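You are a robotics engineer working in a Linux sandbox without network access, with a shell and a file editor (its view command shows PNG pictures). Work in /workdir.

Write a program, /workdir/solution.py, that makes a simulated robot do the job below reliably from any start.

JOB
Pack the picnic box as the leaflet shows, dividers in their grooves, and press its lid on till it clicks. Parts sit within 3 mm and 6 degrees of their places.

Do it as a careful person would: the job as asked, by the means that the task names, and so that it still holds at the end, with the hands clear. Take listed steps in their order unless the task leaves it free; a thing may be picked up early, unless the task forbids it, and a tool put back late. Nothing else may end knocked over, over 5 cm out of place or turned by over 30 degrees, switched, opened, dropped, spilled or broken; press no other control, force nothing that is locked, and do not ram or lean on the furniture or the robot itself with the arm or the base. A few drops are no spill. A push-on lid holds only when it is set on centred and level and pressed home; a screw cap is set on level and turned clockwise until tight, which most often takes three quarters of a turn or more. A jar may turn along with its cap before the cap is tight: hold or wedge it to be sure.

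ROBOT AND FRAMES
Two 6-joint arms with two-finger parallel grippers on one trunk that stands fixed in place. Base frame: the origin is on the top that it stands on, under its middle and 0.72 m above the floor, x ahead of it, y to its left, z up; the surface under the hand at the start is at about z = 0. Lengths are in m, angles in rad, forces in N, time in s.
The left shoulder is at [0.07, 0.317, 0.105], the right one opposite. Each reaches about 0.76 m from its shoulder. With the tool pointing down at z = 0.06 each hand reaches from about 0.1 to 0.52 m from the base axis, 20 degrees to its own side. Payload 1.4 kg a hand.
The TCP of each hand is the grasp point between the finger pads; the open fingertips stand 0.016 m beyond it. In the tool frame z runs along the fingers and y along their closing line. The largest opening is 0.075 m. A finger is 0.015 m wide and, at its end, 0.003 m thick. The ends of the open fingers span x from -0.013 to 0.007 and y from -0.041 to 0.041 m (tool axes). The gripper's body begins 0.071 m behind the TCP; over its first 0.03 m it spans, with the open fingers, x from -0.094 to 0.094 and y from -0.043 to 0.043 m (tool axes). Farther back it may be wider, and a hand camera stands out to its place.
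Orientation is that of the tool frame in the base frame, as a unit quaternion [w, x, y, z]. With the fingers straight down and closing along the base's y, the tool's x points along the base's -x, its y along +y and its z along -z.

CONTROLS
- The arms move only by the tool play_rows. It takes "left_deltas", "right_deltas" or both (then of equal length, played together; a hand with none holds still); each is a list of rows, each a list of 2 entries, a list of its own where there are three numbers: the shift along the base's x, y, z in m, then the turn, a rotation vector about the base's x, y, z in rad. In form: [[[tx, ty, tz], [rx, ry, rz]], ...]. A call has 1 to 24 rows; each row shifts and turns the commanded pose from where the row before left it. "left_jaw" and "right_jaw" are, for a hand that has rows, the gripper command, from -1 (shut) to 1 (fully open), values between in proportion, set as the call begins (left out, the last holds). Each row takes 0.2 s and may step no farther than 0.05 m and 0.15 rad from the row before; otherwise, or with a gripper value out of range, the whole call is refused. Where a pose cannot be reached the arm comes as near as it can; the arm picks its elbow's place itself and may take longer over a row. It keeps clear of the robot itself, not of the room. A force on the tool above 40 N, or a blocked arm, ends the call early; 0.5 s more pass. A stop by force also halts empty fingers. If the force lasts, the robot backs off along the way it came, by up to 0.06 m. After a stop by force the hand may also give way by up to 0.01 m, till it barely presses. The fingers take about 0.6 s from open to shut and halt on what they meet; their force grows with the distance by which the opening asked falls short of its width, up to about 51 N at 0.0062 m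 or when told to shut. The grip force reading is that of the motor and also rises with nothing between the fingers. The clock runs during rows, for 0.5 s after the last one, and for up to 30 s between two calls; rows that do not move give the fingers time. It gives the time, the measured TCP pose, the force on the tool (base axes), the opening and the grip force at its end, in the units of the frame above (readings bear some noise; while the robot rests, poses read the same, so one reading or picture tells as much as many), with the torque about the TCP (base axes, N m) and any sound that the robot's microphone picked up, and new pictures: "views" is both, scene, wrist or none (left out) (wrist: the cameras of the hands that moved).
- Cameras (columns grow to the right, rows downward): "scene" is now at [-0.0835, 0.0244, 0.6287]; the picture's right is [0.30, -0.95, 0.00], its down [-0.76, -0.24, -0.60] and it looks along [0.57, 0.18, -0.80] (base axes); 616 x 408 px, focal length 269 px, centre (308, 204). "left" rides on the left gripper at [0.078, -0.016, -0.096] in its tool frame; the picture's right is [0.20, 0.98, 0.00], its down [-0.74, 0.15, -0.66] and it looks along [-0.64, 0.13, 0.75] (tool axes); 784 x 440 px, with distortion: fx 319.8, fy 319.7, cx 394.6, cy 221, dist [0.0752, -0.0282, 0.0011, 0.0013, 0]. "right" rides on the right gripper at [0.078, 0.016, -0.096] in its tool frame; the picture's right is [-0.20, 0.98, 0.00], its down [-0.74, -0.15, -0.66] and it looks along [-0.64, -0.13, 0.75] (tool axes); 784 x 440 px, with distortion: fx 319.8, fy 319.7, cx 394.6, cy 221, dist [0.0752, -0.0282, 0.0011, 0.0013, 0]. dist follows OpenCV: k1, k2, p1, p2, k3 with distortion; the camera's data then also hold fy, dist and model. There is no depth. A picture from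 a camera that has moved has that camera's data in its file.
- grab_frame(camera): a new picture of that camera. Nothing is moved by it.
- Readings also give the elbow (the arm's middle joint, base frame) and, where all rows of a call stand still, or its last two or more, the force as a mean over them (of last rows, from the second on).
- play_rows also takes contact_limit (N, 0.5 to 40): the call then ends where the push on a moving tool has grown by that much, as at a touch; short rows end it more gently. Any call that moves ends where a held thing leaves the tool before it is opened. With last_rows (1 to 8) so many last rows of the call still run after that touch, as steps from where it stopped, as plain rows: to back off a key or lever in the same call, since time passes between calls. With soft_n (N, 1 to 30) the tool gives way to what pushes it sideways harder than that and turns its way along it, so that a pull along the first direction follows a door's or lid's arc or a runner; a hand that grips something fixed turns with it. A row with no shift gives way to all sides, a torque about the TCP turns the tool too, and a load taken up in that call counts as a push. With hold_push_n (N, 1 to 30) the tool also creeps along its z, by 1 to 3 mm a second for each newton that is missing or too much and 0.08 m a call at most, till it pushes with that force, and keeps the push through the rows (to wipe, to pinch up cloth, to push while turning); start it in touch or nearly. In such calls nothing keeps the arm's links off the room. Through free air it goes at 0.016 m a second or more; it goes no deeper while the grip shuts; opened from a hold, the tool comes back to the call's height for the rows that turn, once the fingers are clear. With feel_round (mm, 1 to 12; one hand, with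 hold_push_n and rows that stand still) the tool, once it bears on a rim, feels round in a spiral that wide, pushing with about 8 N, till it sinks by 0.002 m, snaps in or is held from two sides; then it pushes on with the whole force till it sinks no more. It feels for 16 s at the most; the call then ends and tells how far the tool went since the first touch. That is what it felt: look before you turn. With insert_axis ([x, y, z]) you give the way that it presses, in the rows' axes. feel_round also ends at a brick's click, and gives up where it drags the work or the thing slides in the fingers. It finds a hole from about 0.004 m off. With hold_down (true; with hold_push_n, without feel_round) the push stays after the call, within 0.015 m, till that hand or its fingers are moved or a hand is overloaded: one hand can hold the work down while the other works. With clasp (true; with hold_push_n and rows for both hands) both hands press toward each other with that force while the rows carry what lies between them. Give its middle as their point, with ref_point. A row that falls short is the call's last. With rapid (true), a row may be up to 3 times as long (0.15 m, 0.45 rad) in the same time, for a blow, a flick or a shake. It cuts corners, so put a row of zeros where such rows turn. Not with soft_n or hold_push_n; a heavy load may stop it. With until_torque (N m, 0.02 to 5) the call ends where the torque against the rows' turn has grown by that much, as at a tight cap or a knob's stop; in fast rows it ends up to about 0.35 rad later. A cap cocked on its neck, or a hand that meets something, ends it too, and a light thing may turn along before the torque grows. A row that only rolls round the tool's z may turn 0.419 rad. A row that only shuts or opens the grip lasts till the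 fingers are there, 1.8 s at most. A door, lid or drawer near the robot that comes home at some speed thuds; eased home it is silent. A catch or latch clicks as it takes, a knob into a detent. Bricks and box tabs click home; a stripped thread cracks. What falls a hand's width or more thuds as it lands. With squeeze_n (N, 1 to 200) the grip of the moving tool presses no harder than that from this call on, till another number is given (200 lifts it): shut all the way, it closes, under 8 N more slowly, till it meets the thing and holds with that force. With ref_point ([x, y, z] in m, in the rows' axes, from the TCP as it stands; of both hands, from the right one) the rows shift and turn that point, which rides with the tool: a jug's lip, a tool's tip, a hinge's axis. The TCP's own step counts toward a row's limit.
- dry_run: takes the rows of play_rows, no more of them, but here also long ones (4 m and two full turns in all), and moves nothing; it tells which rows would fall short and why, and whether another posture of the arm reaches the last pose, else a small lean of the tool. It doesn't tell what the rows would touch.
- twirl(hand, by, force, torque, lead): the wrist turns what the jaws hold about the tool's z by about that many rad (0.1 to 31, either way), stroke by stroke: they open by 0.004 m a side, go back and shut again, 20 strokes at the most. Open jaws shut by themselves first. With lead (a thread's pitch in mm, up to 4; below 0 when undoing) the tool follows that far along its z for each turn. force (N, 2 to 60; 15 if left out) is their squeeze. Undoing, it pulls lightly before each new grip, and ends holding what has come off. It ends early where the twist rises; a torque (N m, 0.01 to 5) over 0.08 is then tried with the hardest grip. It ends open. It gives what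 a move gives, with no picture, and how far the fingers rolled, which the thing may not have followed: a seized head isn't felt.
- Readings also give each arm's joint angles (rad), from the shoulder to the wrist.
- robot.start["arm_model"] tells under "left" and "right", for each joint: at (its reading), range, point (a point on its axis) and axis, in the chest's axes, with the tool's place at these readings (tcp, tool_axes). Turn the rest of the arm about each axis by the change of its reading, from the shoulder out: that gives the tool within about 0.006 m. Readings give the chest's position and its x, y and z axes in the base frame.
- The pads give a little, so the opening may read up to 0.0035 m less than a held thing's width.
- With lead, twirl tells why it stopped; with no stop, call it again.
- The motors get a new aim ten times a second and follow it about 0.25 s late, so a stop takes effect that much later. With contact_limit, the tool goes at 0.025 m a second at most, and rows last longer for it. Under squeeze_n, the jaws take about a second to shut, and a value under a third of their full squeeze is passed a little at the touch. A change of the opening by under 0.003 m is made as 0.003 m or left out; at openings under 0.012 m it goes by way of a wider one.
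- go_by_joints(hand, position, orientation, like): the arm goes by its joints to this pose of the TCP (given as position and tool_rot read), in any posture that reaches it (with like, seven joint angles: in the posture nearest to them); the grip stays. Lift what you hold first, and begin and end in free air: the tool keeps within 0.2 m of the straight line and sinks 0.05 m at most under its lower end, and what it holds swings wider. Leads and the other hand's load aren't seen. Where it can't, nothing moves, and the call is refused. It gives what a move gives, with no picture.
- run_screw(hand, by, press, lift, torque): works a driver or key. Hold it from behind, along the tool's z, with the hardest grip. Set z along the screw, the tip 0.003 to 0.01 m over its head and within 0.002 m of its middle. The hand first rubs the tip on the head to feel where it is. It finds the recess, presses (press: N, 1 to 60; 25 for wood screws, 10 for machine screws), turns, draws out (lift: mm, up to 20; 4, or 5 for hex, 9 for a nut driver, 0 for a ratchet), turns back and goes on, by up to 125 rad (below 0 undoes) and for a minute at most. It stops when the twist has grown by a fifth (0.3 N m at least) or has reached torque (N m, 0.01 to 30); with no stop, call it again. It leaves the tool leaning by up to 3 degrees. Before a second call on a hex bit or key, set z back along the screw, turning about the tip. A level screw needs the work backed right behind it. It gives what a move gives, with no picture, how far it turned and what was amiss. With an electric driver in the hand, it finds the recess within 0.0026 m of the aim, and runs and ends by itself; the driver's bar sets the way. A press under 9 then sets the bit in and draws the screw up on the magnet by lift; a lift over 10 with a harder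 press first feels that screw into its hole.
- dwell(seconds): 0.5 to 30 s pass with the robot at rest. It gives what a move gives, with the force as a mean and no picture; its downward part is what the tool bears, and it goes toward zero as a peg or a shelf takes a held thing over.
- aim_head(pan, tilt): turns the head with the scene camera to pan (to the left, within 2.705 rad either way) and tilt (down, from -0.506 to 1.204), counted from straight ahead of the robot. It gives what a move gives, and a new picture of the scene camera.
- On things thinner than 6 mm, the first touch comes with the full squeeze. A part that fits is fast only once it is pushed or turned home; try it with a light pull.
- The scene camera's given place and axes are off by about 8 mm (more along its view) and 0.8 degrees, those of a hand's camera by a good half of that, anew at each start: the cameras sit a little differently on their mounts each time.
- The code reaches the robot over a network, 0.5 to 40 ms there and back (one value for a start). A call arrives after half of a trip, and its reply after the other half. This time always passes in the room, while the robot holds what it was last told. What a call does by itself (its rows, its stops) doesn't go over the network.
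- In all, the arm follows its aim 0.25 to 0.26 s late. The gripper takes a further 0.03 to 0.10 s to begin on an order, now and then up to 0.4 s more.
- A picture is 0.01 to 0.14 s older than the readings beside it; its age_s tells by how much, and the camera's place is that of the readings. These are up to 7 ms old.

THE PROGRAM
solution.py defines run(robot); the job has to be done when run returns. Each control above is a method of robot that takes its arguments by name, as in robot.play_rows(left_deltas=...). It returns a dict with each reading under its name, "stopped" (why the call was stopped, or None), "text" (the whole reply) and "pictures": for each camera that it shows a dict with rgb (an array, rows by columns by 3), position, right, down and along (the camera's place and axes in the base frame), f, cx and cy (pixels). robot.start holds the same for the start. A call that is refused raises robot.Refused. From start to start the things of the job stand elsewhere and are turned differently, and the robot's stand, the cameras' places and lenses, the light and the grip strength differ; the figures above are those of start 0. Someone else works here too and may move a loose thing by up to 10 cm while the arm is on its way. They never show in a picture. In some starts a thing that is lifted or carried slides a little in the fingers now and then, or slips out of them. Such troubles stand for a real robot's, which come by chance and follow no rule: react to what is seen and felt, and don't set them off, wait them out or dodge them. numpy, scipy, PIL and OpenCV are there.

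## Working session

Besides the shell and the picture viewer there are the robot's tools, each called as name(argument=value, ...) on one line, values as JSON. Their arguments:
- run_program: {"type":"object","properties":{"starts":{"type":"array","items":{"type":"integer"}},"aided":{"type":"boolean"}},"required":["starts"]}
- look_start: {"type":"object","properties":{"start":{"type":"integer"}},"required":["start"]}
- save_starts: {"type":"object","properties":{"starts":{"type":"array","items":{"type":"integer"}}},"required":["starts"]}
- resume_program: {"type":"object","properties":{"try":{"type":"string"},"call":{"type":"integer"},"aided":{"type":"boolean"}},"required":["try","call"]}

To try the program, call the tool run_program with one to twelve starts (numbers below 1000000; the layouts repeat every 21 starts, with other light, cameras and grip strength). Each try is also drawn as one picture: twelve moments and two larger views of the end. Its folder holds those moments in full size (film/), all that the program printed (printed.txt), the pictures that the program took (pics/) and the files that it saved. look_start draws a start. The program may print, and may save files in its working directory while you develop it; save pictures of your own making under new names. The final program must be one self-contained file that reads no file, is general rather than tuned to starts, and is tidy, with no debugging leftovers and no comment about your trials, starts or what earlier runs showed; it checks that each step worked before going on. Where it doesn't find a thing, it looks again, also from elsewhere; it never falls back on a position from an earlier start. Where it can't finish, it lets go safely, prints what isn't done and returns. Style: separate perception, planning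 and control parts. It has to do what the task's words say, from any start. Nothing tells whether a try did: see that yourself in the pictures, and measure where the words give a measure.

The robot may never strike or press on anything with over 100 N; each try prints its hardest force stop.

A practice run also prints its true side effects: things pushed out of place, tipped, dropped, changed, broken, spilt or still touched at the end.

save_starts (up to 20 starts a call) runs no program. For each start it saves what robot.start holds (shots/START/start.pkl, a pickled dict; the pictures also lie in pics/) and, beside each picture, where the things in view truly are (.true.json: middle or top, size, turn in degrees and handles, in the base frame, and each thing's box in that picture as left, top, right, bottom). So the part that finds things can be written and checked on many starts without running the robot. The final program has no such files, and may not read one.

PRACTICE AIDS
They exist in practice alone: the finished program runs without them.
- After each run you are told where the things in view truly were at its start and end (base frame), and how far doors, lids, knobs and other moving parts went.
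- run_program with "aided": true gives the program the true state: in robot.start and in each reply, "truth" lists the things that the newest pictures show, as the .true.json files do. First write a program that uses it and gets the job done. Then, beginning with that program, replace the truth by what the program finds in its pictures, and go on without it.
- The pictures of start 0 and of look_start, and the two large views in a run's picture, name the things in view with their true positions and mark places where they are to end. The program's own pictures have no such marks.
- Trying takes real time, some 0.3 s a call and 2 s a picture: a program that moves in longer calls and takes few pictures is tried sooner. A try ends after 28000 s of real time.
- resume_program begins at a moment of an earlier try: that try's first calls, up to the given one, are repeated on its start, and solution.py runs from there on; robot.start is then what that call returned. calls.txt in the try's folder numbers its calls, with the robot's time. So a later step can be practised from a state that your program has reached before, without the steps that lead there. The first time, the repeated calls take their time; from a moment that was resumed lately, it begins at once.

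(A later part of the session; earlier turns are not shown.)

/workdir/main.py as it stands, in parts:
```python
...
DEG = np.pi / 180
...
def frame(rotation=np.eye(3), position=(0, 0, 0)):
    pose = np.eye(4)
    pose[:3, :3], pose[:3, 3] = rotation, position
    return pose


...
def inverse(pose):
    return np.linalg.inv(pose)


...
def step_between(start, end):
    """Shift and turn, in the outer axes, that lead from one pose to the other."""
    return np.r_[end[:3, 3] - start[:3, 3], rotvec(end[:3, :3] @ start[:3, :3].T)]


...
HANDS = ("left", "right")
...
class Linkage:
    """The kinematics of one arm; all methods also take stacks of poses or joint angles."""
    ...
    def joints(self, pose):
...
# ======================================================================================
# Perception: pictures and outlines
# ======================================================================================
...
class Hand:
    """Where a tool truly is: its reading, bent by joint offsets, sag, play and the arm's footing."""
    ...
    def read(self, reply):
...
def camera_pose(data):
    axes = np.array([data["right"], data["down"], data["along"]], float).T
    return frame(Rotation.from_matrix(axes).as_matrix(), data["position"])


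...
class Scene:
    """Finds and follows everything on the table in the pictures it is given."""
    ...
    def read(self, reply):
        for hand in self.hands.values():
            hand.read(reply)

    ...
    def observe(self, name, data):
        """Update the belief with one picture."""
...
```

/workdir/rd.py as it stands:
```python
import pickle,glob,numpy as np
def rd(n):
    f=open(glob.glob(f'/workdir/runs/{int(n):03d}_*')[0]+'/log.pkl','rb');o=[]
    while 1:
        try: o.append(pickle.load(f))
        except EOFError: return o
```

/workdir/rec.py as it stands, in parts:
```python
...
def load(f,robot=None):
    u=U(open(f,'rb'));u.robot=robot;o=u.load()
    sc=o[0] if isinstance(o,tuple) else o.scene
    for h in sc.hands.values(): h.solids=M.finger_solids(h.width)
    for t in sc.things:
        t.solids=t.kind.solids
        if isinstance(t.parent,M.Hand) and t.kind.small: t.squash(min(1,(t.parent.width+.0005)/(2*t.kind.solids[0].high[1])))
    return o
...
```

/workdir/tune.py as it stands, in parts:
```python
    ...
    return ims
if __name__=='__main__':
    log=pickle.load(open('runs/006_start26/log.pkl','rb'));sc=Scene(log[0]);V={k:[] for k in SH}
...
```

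View /workdir/v/a.png

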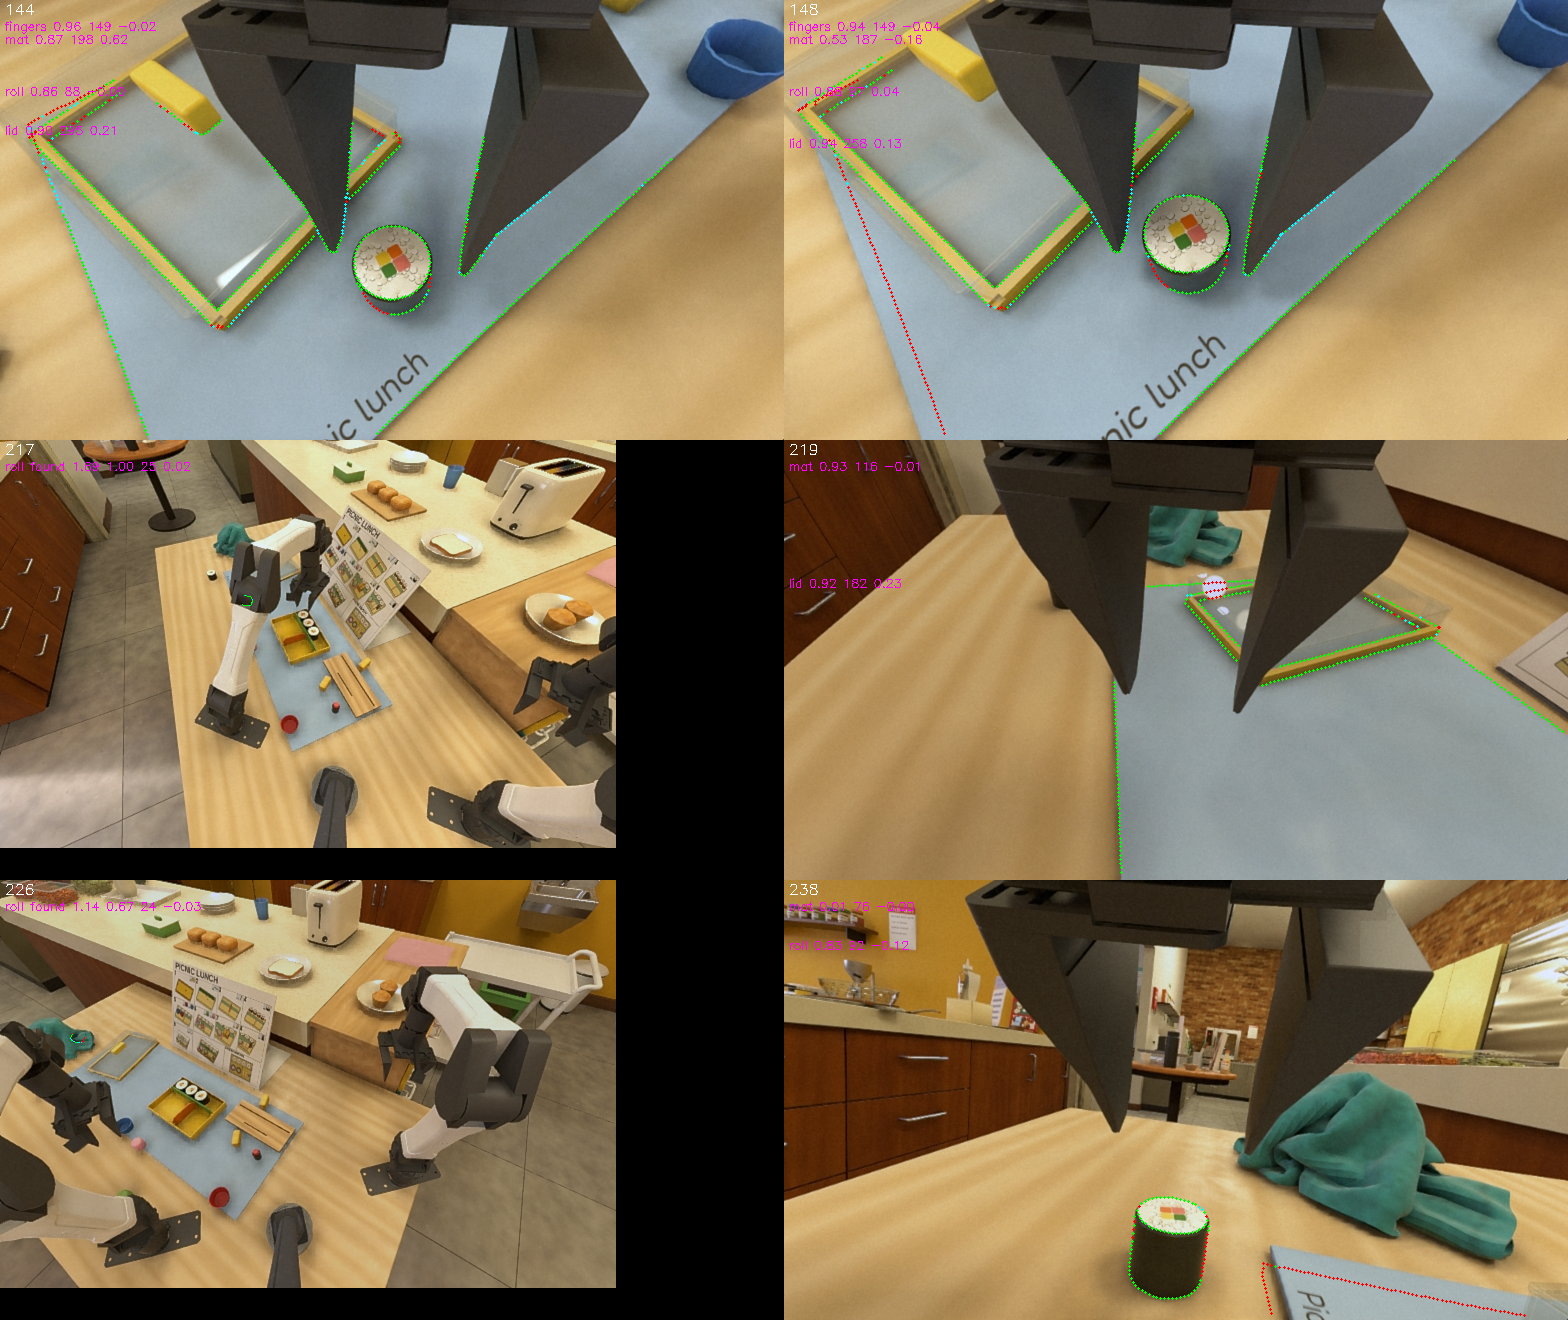

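View /workdir/runs/012_start7/film.png

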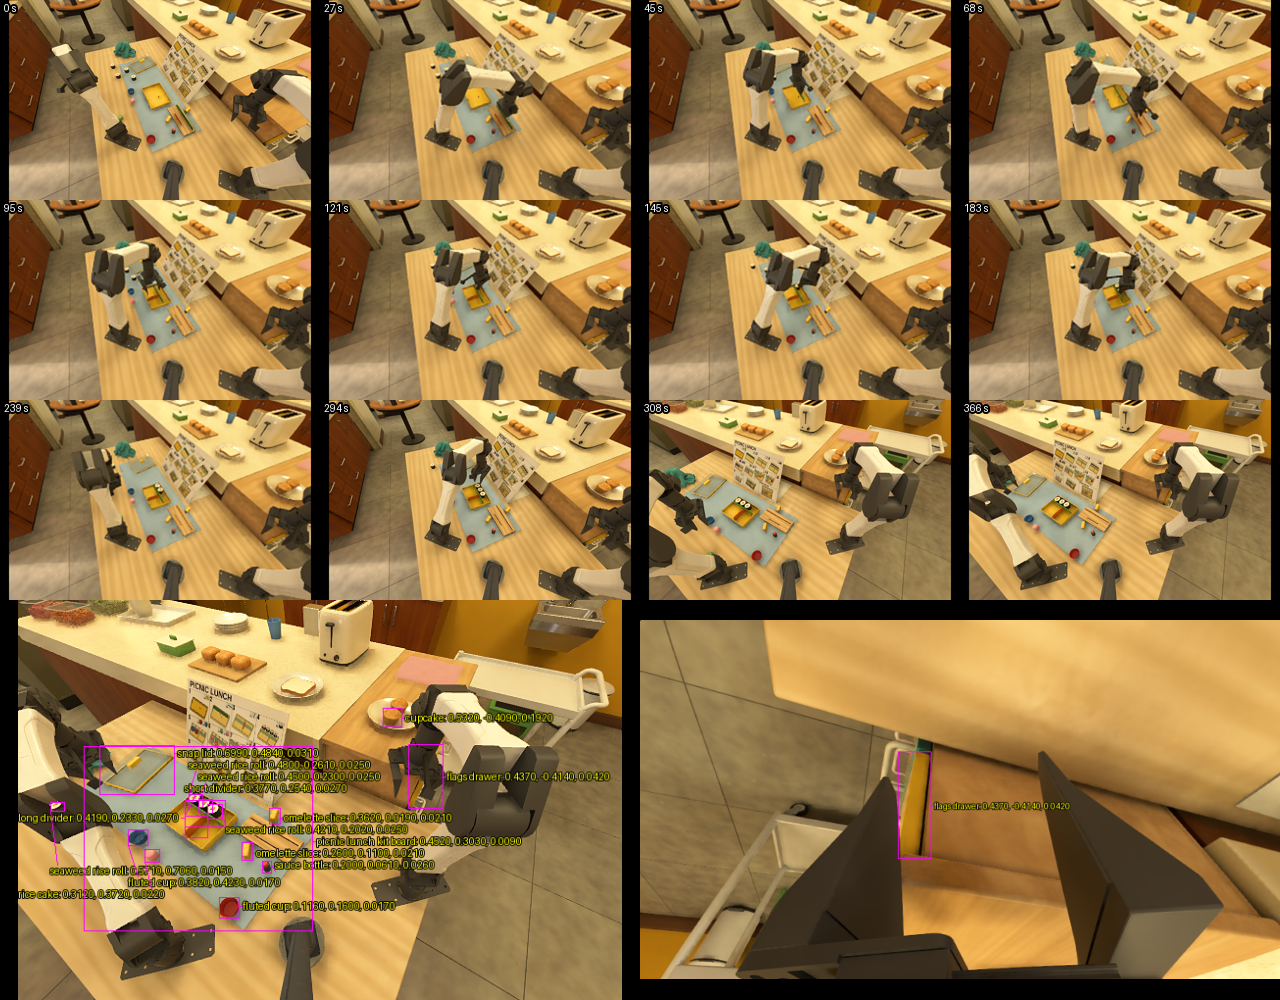

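```bash
cd /workdir; cat > a.py <<'E'
from rd import *
np.set_printoptions(linewidth=200,suppress=True,precision=1)
L=rd(12)
for e in L:
    if e[1]=='event': continue
    n,name,kw,r=e
    if 138<=n<=155:
        tr=r.get('truth') or []
        print(n,name,r.get('clock'),[(t['name'][-5:],np.round(np.array(t['centre'])*1e3,1).tolist()) for t in tr if 'centre' in t and t['name'][-3:] in('lid','ard','cup')] if name=='grab_frame' else (np.round(r['left_joint angles'],2).tolist(),r['left_elbow'],r['left_position'],r['left_wrist_force']))
    if n in(227,228,229,236,237): print(n,r['left_joint angles'],r['left_position'],r['left_wrist_force'],r['text'][:400])
E
python3 a.py
```

```text
138 grab_frame None [('d cup', [368.0, 416.0, 17.0]), ('d cup', [105.0, 150.0, 17.0]), ('p lid', [684.0, 481.0, 31.0]), ('board', [438.0, 297.0, 9.0])]
139 play_rows 190.7 ([-0.5, 0.82, 0.0, 0.78, 1.11, 1.58, 0.01], [0.2469, 0.4009, 0.2858], [0.5182, 0.5482, 0.1043], [0.2, -0.5, 1.0])
140 grab_frame None [('d cup', [368.0, 416.0, 17.0]), ('d cup', [105.0, 150.0, 17.0]), ('p lid', [684.0, 481.0, 31.0]), ('board', [438.0, 297.0, 9.0])]
141 play_rows 196.4 ([-0.35, 1.01, 0.0, 0.55, 1.41, 1.81, -1.98], [0.2889, 0.3831, 0.245], [0.544, 0.5604, 0.09], [2.5, 1.9, 0.1])
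142 grab_frame None [('d cup', [368.0, 416.0, 17.0]), ('d cup', [105.0, 150.0, 17.0]), ('p lid', [684.0, 481.0, 31.0])]
143 play_rows 198.8 ([-0.35, 1.04, 0.0, 0.59, 1.34, 1.82, -1.99], [0.293, 0.3838, 0.2381], [0.553, 0.564, 0.0661], [1.9, 0.3, 1.4])
144 grab_frame None [('d cup', [368.0, 416.0, 17.0]), ('d cup', [105.0, 150.0, 17.0]), ('p lid', [684.0, 481.0, 31.0])]
145 play_rows 200.8 ([-0.35, 1.14, 0.0, 0.46, 1.37, 1.82, -1.97], [0.303, 0.39, 0.2161], [0.5577, 0.5701, 0.0501], [-3.2, -1.2, -0.1])
146 grab_frame None [('d cup', [368.0, 416.0, 17.0]), ('d cup', [105.0, 150.0, 17.0]), ('p lid', [684.0, 481.0, 31.0])]
147 play_rows 202.8 ([-0.36, 1.15, 0.0, 0.43, 1.37, 1.81, -2.0], [0.3041, 0.392, 0.2131], [0.5629, 0.5732, 0.0526], [-2.3, -1.0, -0.7])
148 grab_frame None [('d cup', [368.0, 416.0, 17.0]), ('d cup', [105.0, 150.0, 17.0]), ('p lid', [684.0, 481.0, 31.0])]
149 play_rows 204.7 ([-0.36, 1.15, 0.0, 0.44, 1.38, 1.82, -2.02], [0.3041, 0.3909, 0.2129], [0.562, 0.572, 0.0507], [3.0, 1.3, 0.4])
150 grab_frame None [('d cup', [368.0, 416.0, 17.0]), ('d cup', [105.0, 150.0, 17.0]), ('p lid', [684.0, 481.0, 31.0])]
151 play_rows 206.5 ([-0.36, 1.12, 0.0, 0.34, 1.37, 1.82, -2.02], [0.3021, 0.39, 0.22], [0.5776, 0.5772, 0.0966], [-11.5, -4.5, -5.7])
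152 play_rows 212.6 ([-0.48, 0.77, 0.0, 0.94, 0.86, 1.64, 0.11], [0.24, 0.3951, 0.2939], [0.5419, 0.5607, 0.0951], [-3.4, -1.4, -0.7])
153 grab_frame None [('d cup', [368.0, 416.0, 17.0]), ('d cup', [105.0, 150.0, 17.0]), ('p lid', [684.0, 481.0, 31.0])]
154 play_rows 216.0 ([-0.49, 0.8, 0.0, 0.99, 0.78, 1.63, 0.12], [0.2451, 0.3979, 0.2891], [0.5469, 0.565, 0.0682], [-3.8, -1.4, -2.4])
155 grab_frame None [('d cup', [368.0, 416.0, 17.0]), ('d cup', [105.0, 150.0, 17.0]), ('p lid', [684.0, 481.0, 31.0])]
227 [-0.459, 1.297, 0.0, 0.117, 1.491, 1.569, -0.033] [0.526, 0.5319, 0.0298] [3.2, 3.3, 8.5] clock: 310.9
left_position: [0.526, 0.5319, 0.0298]
left_tool_rot: [0.114, -0.21, 0.971, 0.027]
left_wrist_force: [3.2, 3.3, 8.5]
left_wrist_torque: [0.13, -0.6, 0.06]
left_grip_width: 0.0429
left_gripper_force: 0.0
left_joint angles: [-0.459, 1.297, 0.0, 0.117, 1.491, 1.569, -0.033]
left_elbow: [0.306, 0.4219, 0.1761]
right_position: [0.2528, -0.3522, 0.1495]
right_tool_rot: [0.002, 0.13, 0.992, 
228 [-0.464, 1.241, 0.0, 0.208, 1.477, 1.569, -0.016] [0.5194, 0.531, 0.036] [0.1, 0.1, -0.3] clock: 311.7
left_position: [0.5194, 0.531, 0.036]
left_tool_rot: [0.105, -0.222, 0.969, 0.025]
left_wrist_force: [0.1, 0.1, -0.3]
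left_wrist_torque: [0.0, 0.01, 0.03]
left_grip_width: 0.0429
left_gripper_force: 0.0
left_joint angles: [-0.464, 1.241, 0.0, 0.208, 1.477, 1.569, -0.016]
left_elbow: [0.301, 0.421, 0.191]
left hand out of reach, approached as far as the arm can: row 1 (row 1: the arm c
229 [-0.469, 1.21, 0.0, 0.215, 1.471, 1.569, -0.009] [0.5206, 0.5339, 0.0498] [-0.9, 0.6, -0.2] clock: 312.6
left_position: [0.5206, 0.5339, 0.0498]
left_tool_rot: [0.119, -0.227, 0.966, 0.028]
left_wrist_force: [-0.9, 0.6, -0.2]
left_wrist_torque: [-0.01, 0.01, -0.01]
left_grip_width: 0.0429
left_gripper_force: 0.0
left_joint angles: [-0.469, 1.21, 0.0, 0.215, 1.471, 1.569, -0.009]
left_elbow: [0.2977, 0.421, 0.198]
left hand out of reach, approached as far as the arm can: row 2 (row 2: the
236 [-0.443, 1.117, 0.0, 0.25, 1.529, 1.593, -0.03] [0.5102, 0.5194, 0.085] [-0.8, -0.2, 0.5] clock: 318.9
left_position: [0.5102, 0.5194, 0.085]
left_tool_rot: [0.116, -0.205, 0.971, 0.039]
left_wrist_force: [-0.8, -0.2, 0.5]
left_wrist_torque: [0.01, -0.01, -0.01]
left_grip_width: 0.0429
left_gripper_force: 0.0
left_joint angles: [-0.443, 1.117, 0.0, 0.25, 1.529, 1.593, -0.03]
left_elbow: [0.2921, 0.41, 0.221]
left hand out of reach, approached as far as the arm can: row 2 (row 2: joint 
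237 [-0.665, 1.288, 0.0, 0.017, 1.047, 1.644, 0.084] [0.553, 0.6984, 0.1003] [-0.4, 0.0, 0.4] clock: 321.6
left_position: [0.553, 0.6984, 0.1003]
left_tool_rot: [0.358, -0.351, 0.854, 0.143]
left_wrist_force: [-0.4, 0.0, 0.4]
left_wrist_torque: [-0.03, 0.0, 0.01]
left_grip_width: 0.0519
left_gripper_force: 0.1
left_joint angles: [-0.665, 1.288, 0.0, 0.017, 1.047, 1.644, 0.084]
left_elbow: [0.2752, 0.469, 0.179]
right_position: [0.2529, -0.3522, 0.1494]
right_tool_rot: [0.002, 0.13, 0.992, 
```

```bash
cd /workdir; cat > a.py <<'E'
from rd import *
from main import *
np.set_printoptions(linewidth=200,suppress=True,precision=3)
L=rd(12);st=L[0][3];lk=Linkage(st['arm_model']['left'])
print(st['arm_model']['left'])
E=[]
for e in L:
    if e[1]!='play_rows': continue
    n,name,kw,r=e
    w,*xyz=r['left_tool_rot'];P=frame(Rotation.from_quat([*xyz,w]).as_matrix(),r['left_position'])
    q=np.array(r['left_joint angles']);j=lk.joints(P)
    qq=np.array([q[0],q[1],q[3],q[4],q[5],q[6]])
    if n in(1,3,9,20,66,139,141,143,145,147,149,151,152,237,239): print(n,qq,j,len(kw.get('left_deltas',[])),r['clock'])
E
python3 a.py
```

```text
{'at': [-1.08385, 0.36966, 0.0, 1.41232, 1.35455, 1.58074, -1.08106], 'range': [[-2.58309, 3.01942], [-1.53589, 2.05949], [0.0, 0.0], [0.03491, 3.05433], [-1.53589, 1.53589], [0.03491, 3.10669], [-2.05949, 2.05949]], 'point': [[0.06, 0.3, -0.0409], [0.0694, 0.3177, 0.0], [0.0694, 0.3177, 0.0], [0.114, 0.402, 0.2462], [0.232, 0.6248, 0.2535], [0.2506, 0.66, 0.1797], [0.2319, 0.6254, 0.1442]], 'axis': [[0.0, 0.0, -1.0], [-0.8838, 0.468, 0.0], [0.0, 0.0, 0.0], [-0.8838, 0.468, 0.0], [-0.8838, 0.468, 0.0], [0.468, 0.8837, 0.005], [0.0065, -0.0091, 0.9999]], 'slides': [False, False, False, False, False, False, False], 'tcp': [0.1871, 0.6265, 0.0135], 'tool_axes':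 [[-1.0, -0.0029, 0.0065], [-0.0028, 1.0, 0.0091], [-0.0065, 0.0091, -0.9999]]}
1 [ 0.264  0.335  1.503  1.302  1.567 -0.644] [-0.265  0.336  1.503  1.301 -0.004 -0.642] 15 7.8
3 [ 0.234  0.284  1.491  1.316  1.567 -0.632] [-0.235  0.286  1.489  1.316 -0.002 -0.632] 2 9.2
9 [ 0.88   0.323  1.585  1.173  1.569 -1.433] [-0.882  0.324  1.583  1.172 -0.003 -1.43 ] 17 24.5
20 [0.192 0.314 1.663 1.138 1.522 1.009] [-0.191  0.316  1.662  1.138 -0.048  1.008] 7 44.8
66 [-0.349  0.578  1.126  1.199  1.58   0.021] [0.35  0.581 1.121 1.199 0.009 0.022] 8 97.8
139 [-0.496  0.815  0.777  1.108  1.578  0.014] [0.496 0.822 0.766 1.114 0.007 0.015] 15 190.7
141 [-0.349  1.011  0.545  1.412  1.813 -1.979] [ 0.348  1.003  0.561  1.402  0.245 -1.977] 21 196.4
143 [-0.347  1.042  0.586  1.335  1.82  -1.986] [ 0.346  1.039  0.593  1.33   0.252 -1.984] 7 198.8
145 [-0.354  1.136  0.463  1.374  1.822 -1.969] [ 0.354  1.131  0.475  1.367  0.251 -1.969] 6 200.8
147 [-0.36   1.15   0.428  1.374  1.813 -1.997] [ 0.359  1.145  0.439  1.367  0.242 -1.996] 5 202.8
149 [-0.358  1.15   0.436  1.379  1.815 -2.016] [ 0.358  1.149  0.438  1.377  0.243 -2.015] 5 204.7
151 [-0.358  1.122  0.34   1.37   1.815 -2.018] [ 0.356  1.117  0.352  1.363  0.244 -2.016] 5 206.5
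152 [-0.483  0.771  0.935  0.864  1.639  0.112] [0.485 0.774 0.929 0.867 0.067 0.112] 23 212.6
237 [-0.665  1.288  0.017  1.047  1.644  0.084] [0.666 1.087 0.43  0.836 0.074 0.083] 8 321.6
239 [-0.675  1.353  0.019  0.976  1.649  0.091] [0.675 1.155 0.424 0.768 0.079 0.092] 8 324.5
```

```bash
cd /workdir; cat > a.py <<'E'
import rec,glob
from main import *
np.set_printoptions(linewidth=200,suppress=True,precision=1)
for f in sorted(glob.glob('runs/012_*/snap/0*l.pkl')):
    sc,name,data,truth=rec.load(f);h=sc.hands[name]
    d=step_between(h.reading,camera_pose(data)@inverse(h.camera.base))*1e3
    if abs(d[:3]).max()>.35 or f.endswith('0010l.pkl'): print(f[-9:],d,data.get('age_s'))
print({k:v for k,v in data.items() if k!='rgb'})
E
python3 a.py
```

```text
0004l.pkl [-0.1  0.  -0.4 -1.7  3.1  2.1] 0.077
0010l.pkl [-0.2  0.4 -0.3  4.7  2.5 -0.1] 0.093
0012l.pkl [0.1 0.5 0.  3.3 3.9 0.3] 0.083
0014l.pkl [-0.   0.5 -0.4  4.5  3.5  1.9] 0.085
0039l.pkl [-0.4  0.2 -0.3 -0.9  1.1 -0.7] 0.084
0041l.pkl [-0.1  0.1  0.5  0.8 -3.2  0.8] 0.075
0060l.pkl [-0.5 -0.  -0.1 -0.9  1.   0.3] 0.086
0063l.pkl [-0.4  0.3 -0.3 -0.1  1.6  0.8] 0.095
0065l.pkl [ 0.1 -0.1  0.5  0.  -3.   1.8] 0.093
0067l.pkl [-0.4 -0.1 -0.  -0.6 -0.1 -0.7] 0.086
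0077l.pkl [-0.4  0.  -0.4 -2.   1.2  0.9] 0.098
0079l.pkl [-0.2  0.1 -0.5 -0.6  1.2  1.4] 0.107
0081l.pkl [-0.6 -0.1 -0.2 -1.2  2.3  0.7] 0.083
0090l.pkl [ 0.1  0.4 -0.3 -0.2  1.5 -0.1] 0.097
0092l.pkl [-0.4  0.4 -0.1  1.1  3.2  2.7] 0.077
0094l.pkl [-0.3  0.2 -0.5 -0.8  3.7  1.4] 0.08
0098l.pkl [-0.3  0.4 -0.1 -1.1  2.4  1.6] 0.075
0105l.pkl [-0.1  0.4 -0.1  1.9  3.8  1.5] 0.076
0119l.pkl [-0.4  0.3  0.1 -0.3  2.3  1.3] 0.084
0121l.pkl [-0.1  0.4  0.1  0.4  2.4  2.4] 0.089
0125l.pkl [-0.3  0.5 -0.1 -0.3  4.1  0.1] 0.1
0129l.pkl [-0.2  0.4 -0.4  1.9  3.3  0.5] 0.088
0133l.pkl [-0.5  0.4 -0.7  2.3  3.6 -0.3] 0.096
0135l.pkl [-0.1  0.5 -0.2 -0.2  4.1  0.7] 0.098
0138l.pkl [-0.5  0.3 -0.6  0.3  3.1 -0.5] 0.095
0140l.pkl [-0.3 -0.4  0.1  0.2 -2.  -1.1] 0.083
0144l.pkl [-0.2  0.6 -0.3 -0.4  3.8  0.7] 0.082
0150l.pkl [-0.6  0.2 -0.3  1.9  4.6  1.5] 0.075
0157l.pkl [-0.1 -0.5 -0.2  0.  -3.3 -0.7] 0.106
0161l.pkl [ 0.2 -0.5  0.1  3.6 -0.7 -1.3] 0.09
0166l.pkl [ 0.2 -0.3  0.4  4.  -2.8 -0.2] 0.106
0168l.pkl [-0.4  0.5 -0.2 -1.7  2.9  1.1] 0.102
0172l.pkl [-0.4 -0.  -0.3 -2.1  2.   1.4] 0.1
0179l.pkl [-0.3  0.4 -0.2  0.9  5.7  0.1] 0.107
0181l.pkl [-0.4  0.4 -0.3  0.8  4.6 -0.5] 0.1
0183l.pkl [-0.3  0.4 -0.5  1.9  3.9  1.7] 0.095
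0185l.pkl [-0.5  0.5 -0.3  1.1  3.9  1.2] 0.091
0190l.pkl [-0.5  0.4 -0.4 -2.1  2.1  1.4] 0.1
0198l.pkl [-0.6 -0.  -0.3 -1.9  2.7 -0.8] 0.101
0202l.pkl [-0.2  0.5  0.  -1.9  1.9  0.6] 0.095
0205l.pkl [-0.4  0.1 -0.5 -0.8  3.2  0.5] 0.082
0209l.pkl [-0.5  0.4 -0.3 -1.1  2.   0.9] 0.106
0238l.pkl [-0.2 -0.5 -0.3  1.3 -2.  -1.1] 0.104
0246l.pkl [-0.1 -0.4 -0.1  1.1 -2.9 -1.7] 0.083
0248l.pkl [-0.1 -0.5 -0.1  0.8 -2.4 -1.7] 0.106
0250l.pkl [-0.1 -0.4 -0.1  0.5 -2.1 -1.7] 0.078
0253l.pkl [-0.1 -0.6 -0.3  0.7 -2.3 -2.1] 0.079
0266l.pkl [-0.2 -0.5 -0.2  1.  -1.2 -1.4] 0.1
0268l.pkl [-0.  -0.4 -0.5  1.7 -3.1 -1.7] 0.091
0270l.pkl [-0.  -0.3 -0.4  1.5 -2.8 -1.8] 0.086
0272l.pkl [-0.  -0.3 -0.4  1.3 -2.6 -1.8] 0.091
{'position': array([0.5, 0.6, 0.1]), 'right': array([-0.7,  0.7, -0.2]), 'down': array([-0.1,  0.1,  1. ]), 'along': array([ 0.7,  0.7, -0.1]), 'f': 319.8, 'cx': 394.6, 'cy': 221.0, 'fy': 319.7, 'dist': array([ 0.1, -0. ,  0. ,  0. ,  0. ]), 'model': 'radial', 'age_s': 0.091}
```

```bash
cd /workdir; cat > replay.py <<'E'
"""replay.py run [first last] : rerun the perception over a run's log"""
import sys,glob,time,pickle,rec
import main as M
from main import *
from rd import rd
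def replay(run,last=9999):
    d=glob.glob(f'/workdir/runs/{int(run):03d}_*')[0];L=rd(run);sc=None
    def look(n):
        for f in glob.glob(f'{d}/snap/{n:04d}?.pkl'):
            yield rec.load(f)
    for n,name,kw,r in L:
        if n>last: return
        if name=='event':
            getattr(sc,kw)(*[sc.things[v] if k=='T' else sc.hands[v] if k=='H' else v for k,v in r]);continue
        if name=='start':
            s=int(d.split('start')[-1]);old,nm,data,tr=next(look(0));st=dict(r);st['pictures']={}
            for h in HANDS:
                P=old.hands[h].reading@old.hands[h].camera.base;st['pictures'][h]=dict(right=P[:3,0],down=P[:3,1],along=P[:3,2],position=P[:3,3])
            sc=Scene(st)
        elif name!='grab_frame': sc.read(r)
        for old,nm,data,truth in look(n):
            sc.focus=None if old.focus is None else sc.things[old.things.index(old.focus)]
            sc.parts[:]=[sc.things[old.things.index(t)] for t in old.parts]
            t=time.time();sc.observe(nm,data);sc.dt=time.time()-t;yield n,nm,sc,truth
def short(k): return k if k=='WIDE' else ''.join(w[0] for w in k.split()[:2]).upper()+'*'*('found' in k) if ' ' in k.split(' found')[0] else k.split()[0][:3]+'*'*('found' in k)
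if __name__=='__main__':
    a=[int(x) for x in sys.argv[2:]]+[0,9999][len(sys.argv)-2:]
    for n,nm,sc,truth in replay(sys.argv[1],a[1]):
        if n>=a[0]: print(n,nm[0],f'{sc.dt:.1f}',' '.join(f'{short(k)} {m.support*100:.0f}' if m else k for k,m in sc.fits if m or k=='WIDE'),flush=True)
E
cat > a.py <<'E'
from replay import *
np.set_printoptions(linewidth=200,suppress=True,precision=2)
M.Hand.PLAY=np.full(6,.5*DEG)
for n,nm,sc,truth in replay(12,214):
    if nm=='left':
        h=sc.hands[nm];b=sc.belief
        data=None
        print(n,h.joints,'load',h.loads[1:],'play',b.mean[h.play]/DEG,np.sqrt(np.diag(b.cov)[h.play]).max().round(3),'W'*sum(k=='WIDE' for k,m in sc.fits))
print(b.mean[h.offsets]/DEG,b.mean[h.softness]*1e3,b.mean[h.footing]*1e3)
E
python3 a.py | cut -c1-170 | awk 'NR%2==1 || ($1>=140 && $1<=155)'
```

```text
2 [-0.26  0.34  1.5   1.3  -0.   -0.64] load [7.92 5.19 0.   0.   0.  ] play [-0.12  0.06  0.01  0.16 -0.   -0.11] 0.009 
6 [-0.11  0.26  1.53  1.31 -0.    0.98] load [ 7.37  5.28  0.09  0.   -0.  ] play [ 0.06 -0.35  0.21  0.17 -0.04 -0.06] 0.008 
12 [-0.89  0.34  1.64  1.1  -0.01 -1.42] load [7.99 5.2  0.09 0.01 0.  ] play [-0.    0.08 -0.04  0.16 -0.03 -0.29] 0.008 
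19 [-0.2   0.28  1.6   1.22 -0.01  1.02] load [ 7.52  5.26  0.08  0.   -0.  ] play [ 0.33 -0.39  0.45 -0.31 -0.08 -0.31] 0.008 
23 [-0.19  0.32  1.65  1.15 -0.05  1.01] load [ 7.78  5.15  0.03  0.04 -0.  ] play [ 0.51 -0.29  0.22 -0.23 -0.15 -0.4 ] 0.007 
28 [-0.18  0.34  1.68  1.11 -0.05  1.  ] load [ 7.83  5.1   0.02  0.04 -0.  ] play [ 0.4  -0.23  0.17 -0.13 -0.11 -0.32] 0.007 
32 [-0.21  0.31  1.72  1.06 -0.01  1.03] load [7.68 5.13 0.07 0.01 0.  ] play [ 0.39 -0.13  0.05 -0.02 -0.15 -0.27] 0.007 
37 [-0.21  0.3   1.64  1.16 -0.01  1.02] load [7.67 5.21 0.06 0.01 0.  ] play [ 0.28 -0.17  0.22 -0.15 -0.11 -0.25] 0.007 
41 [-0.76  0.19  1.77  1.14 -0.01  1.58] load [ 6.77  5.2   0.07  0.01 -0.  ] play [-0.06  0.09 -0.13  0.17  0.11 -0.05] 0.007 
45 [-0.76  0.21  1.91  0.96 -0.02  1.59] load [ 6.78  5.03  0.09  0.02 -0.  ] play [-0.07  0.09 -0.1   0.06  0.12  0.04] 0.007 
51 [-0.25  0.24  1.64  1.2  -0.01 -0.49] load [ 7.27  5.27  0.09  0.01 -0.  ] play [-0.28  0.33 -0.22  0.13  0.11  0.24] 0.006 
56 [-0.25  0.27  1.75  1.09 -0.01 -0.5 ] load [ 7.34  5.15  0.07  0.01 -0.  ] play [-0.29  0.29 -0.16  0.07  0.09  0.28] 0.006 
60 [-0.24  0.28  1.83  0.99 -0.01 -0.51] load [ 7.35  5.03  0.08  0.01 -0.  ] play [-0.28  0.17 -0.27  0.1   0.09  0.33] 0.006 
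65 [-0.09  0.17  1.68  1.24  0.    0.98] load [ 6.66  5.26  0.07 -0.    0.  ] play [ 0.05  0.03  0.16 -0.11  0.02 -0.07] 0.006 
69 [0.37 0.78 0.87 1.25 0.01 0.08] load [11.35  5.52  0.4  -0.01  0.  ] play [-0.29 -0.03  0.09  0.1   0.07  0.35] 0.007 
73 [0.37 0.77 1.09 1.04 0.02 0.09] load [11.36  5.57  0.39 -0.01 -0.  ] play [-0.13  0.01  0.    0.16  0.07  0.37] 0.006 
79 [-0.13  0.5   1.38  1.07 -0.11 -0.61] load [9.48 5.51 0.33 0.09 0.  ] play [-0.13 -0.04 -0.04  0.09  0.25  0.4 ] 0.005 
83 [-0.13  0.5   1.38  1.07 -0.11 -0.61] load [ 9.47  5.51  0.33  0.09 -0.  ] play [-0.18  0.02 -0.02 -0.02  0.13  0.37] 0.005 
87 [-0.13  0.52  1.49  0.94 -0.12 -0.61] load [ 9.5   5.42  0.33  0.09 -0.  ] play [-0.17  0.02 -0.1   0.14  0.29  0.47] 0.005 
92 [ 0.46  0.89  0.77  1.37  0.26 -1.73] load [11.77  5.32  0.19 -0.21 -0.  ] play [ 0.2  -0.34  0.17  0.49 -0.03 -0.12] 0.007 W
96 [ 0.45  0.88  0.89  1.27  0.26 -1.75] load [11.74  5.36  0.17 -0.21 -0.  ] play [ 0.15 -0.19  0.25  0.14 -0.11 -0.2 ] 0.007 
102 [-0.4   0.59  1.18  1.45  0.22 -1.03] load [ 9.67  5.05 -0.13 -0.18 -0.  ] play [-0.1  -0.12  0.06 -0.16 -0.09 -0.01] 0.005 
108 [ 0.55  0.25  1.68  1.18  0.27 -1.46] load [ 7.28  5.2   0.05 -0.22 -0.  ] play [ 0.18  0.24  0.1  -0.07  0.18 -0.08] 0.007 
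113 [ 0.53  0.26  1.77  1.07  0.32 -1.44] load [ 7.27  5.14  0.07 -0.26  0.  ] play [ 0.15  0.19  0.11 -0.05  0.15 -0.21] 0.006 
117 [ 0.68  0.28  1.78  1.04  0.01 -1.59] load [ 7.39  5.11  0.08 -0.01  0.  ] play [ 0.03  0.25  0.04 -0.06  0.39  0.01] 0.005 
121 [ 0.68  0.3   1.84  0.95  0.01 -1.6 ] load [ 7.43  4.99  0.08 -0.01 -0.  ] play [ 0.05  0.24 -0.1   0.14  0.4   0.04] 0.005 
127 [-0.3   0.5   1.38  1.22 -0.01 -0.98] load [ 9.22  5.24  0.07  0.01 -0.  ] play [-0.19  0.01 -0.12  0.07  0.06  0.28] 0.004 
131 [-0.3   0.49  1.39  1.21 -0.01 -0.98] load [9.16 5.26 0.08 0.01 0.  ] play [-0.09  0.05 -0.13  0.15  0.08  0.29] 0.004 
135 [-0.3   0.52  1.5   1.08 -0.01 -0.97] load [ 9.25  5.16  0.08  0.   -0.  ] play [-0.17  0.02 -0.11  0.14 -0.04  0.19] 0.004 
140 [0.5  0.82 0.77 1.11 0.01 0.01] load [11.85  5.78  0.72 -0.   -0.  ] play [-0.11  0.01  0.1   0.01 -0.08  0.33] 0.006 
142 [ 0.35  1.    0.56  1.4   0.24 -1.98] load [12.3   5.32  0.29 -0.2   0.  ] play [-0.05 -0.16  0.27  0.15 -0.01  0.35] 0.007 
144 [ 0.35  1.04  0.59  1.33  0.25 -1.98] load [12.54  5.4   0.3  -0.2   0.  ] play [-0.23 -0.06  0.33  0.08 -0.1   0.27] 0.007 
146 [ 0.35  1.13  0.47  1.37  0.25 -1.97] load [12.85  5.36  0.28 -0.2   0.  ] play [-0.29 -0.3   0.68  0.56 -0.05  0.45] 0.007 
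148 [ 0.36  1.15  0.44  1.37  0.24 -2.  ] load [12.91  5.37  0.31 -0.19  0.  ] play [-0.3  -0.3   1.06  0.66 -0.06  0.4 ] 0.007 
150 [ 0.36  1.15  0.44  1.38  0.24 -2.01] load [12.91  5.36  0.3  -0.2  -0.  ] play [-0.28 -0.51  0.89 -0.04 -0.04  0.5 ] 0.007 
153 [0.48 0.77 0.93 0.87 0.07 0.11] load [11.86  6.08  0.92 -0.05 -0.  ] play [-0.43  0.07 -0.15 -0.02  0.13  0.41] 0.006 
155 [0.49 0.8  0.99 0.78 0.06 0.12] load [12.04  6.11  0.92 -0.04  0.  ] play [-0.31  0.02 -0.14 -0.01  0.08  0.42] 0.005 
157 [0.49 0.85 1.01 0.71 0.07 0.12] load [12.33  6.09  0.9  -0.05 -0.  ] play [-0.26  0.07 -0.03 -0.07 -0.05  0.45] 0.005 
163 [0.7  0.11 2.11 0.48 0.37 0.75] load [ 6.38  5.45  0.7  -0.27  0.  ] play [-0.3   0.    0.    0.   -0.24  0.08] 0.009 
168 [ 0.66  0.26  1.68  1.15  0.03 -1.56] load [ 7.37  5.24  0.09 -0.02 -0.  ] play [-0.03  0.23  0.12 -0.27  0.33  0.25] 0.005 
172 [ 0.67  0.31  1.83  0.96  0.02 -1.58] load [ 7.51  5.01  0.09 -0.01  0.  ] play [-0.16  0.08  0.1  -0.1   0.29  0.04] 0.004 
179 [-0.4   0.39  1.45  1.25 -0.01 -1.05] load [ 8.42  5.28  0.09  0.01 -0.  ] play [-0.05  0.1  -0.2   0.19 -0.05 -0.08] 0.004 
183 [-0.4   0.4   1.52  1.18 -0.01 -1.05] load [8.44 5.24 0.08 0.01 0.  ] play [-0.05  0.07 -0.03  0.06 -0.05 -0.07] 0.003 
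188 [-0.4   0.4   1.52  1.18 -0.01 -1.05] load [8.44 5.24 0.08 0.01 0.  ] play [ 0.07 -0.06  0.   -0.01 -0.03 -0.11] 0.004 
192 [-0.18  0.19  1.83  1.01 -0.13 -0.56] load [ 6.81  5.27  0.19  0.1  -0.  ] play [ 0.03 -0.1   0.18 -0.04 -0.01 -0.13] 0.003 W
198 [-0.2   0.11  1.78  1.06 -0.11 -0.55] load [6.42 5.49 0.31 0.09 0.  ] play [ 0.15  0.09  0.07 -0.1  -0.08 -0.03] 0.003 
202 [-0.2   0.12  1.86  0.99 -0.1  -0.56] load [6.42 5.41 0.29 0.08 0.  ] play [ 0.14  0.01 -0.1   0.2  -0.02 -0.18] 0.003 
207 [-0.2   0.15  1.91  0.92 -0.1  -0.56] load [6.55 5.32 0.28 0.08 0.  ] play [ 0.15 -0.25  0.29 -0.16 -0.09 -0.13] 0.003 
212 [-0.2   0.13  1.84  1.01 -0.09 -0.55] load [6.45 5.41 0.28 0.08 0.  ] play [ 0.1  -0.06  0.29 -0.16 -0.02 -0.16] 0.004 
[-0.1   1.99 -0.36  3.07 -0.05 -2.34] [ 0.    0.03 -2.27 13.85  1.84 -0.  ] [  6.05 -10.83  -2.14  -0.04 -24.64  -0.49]
```

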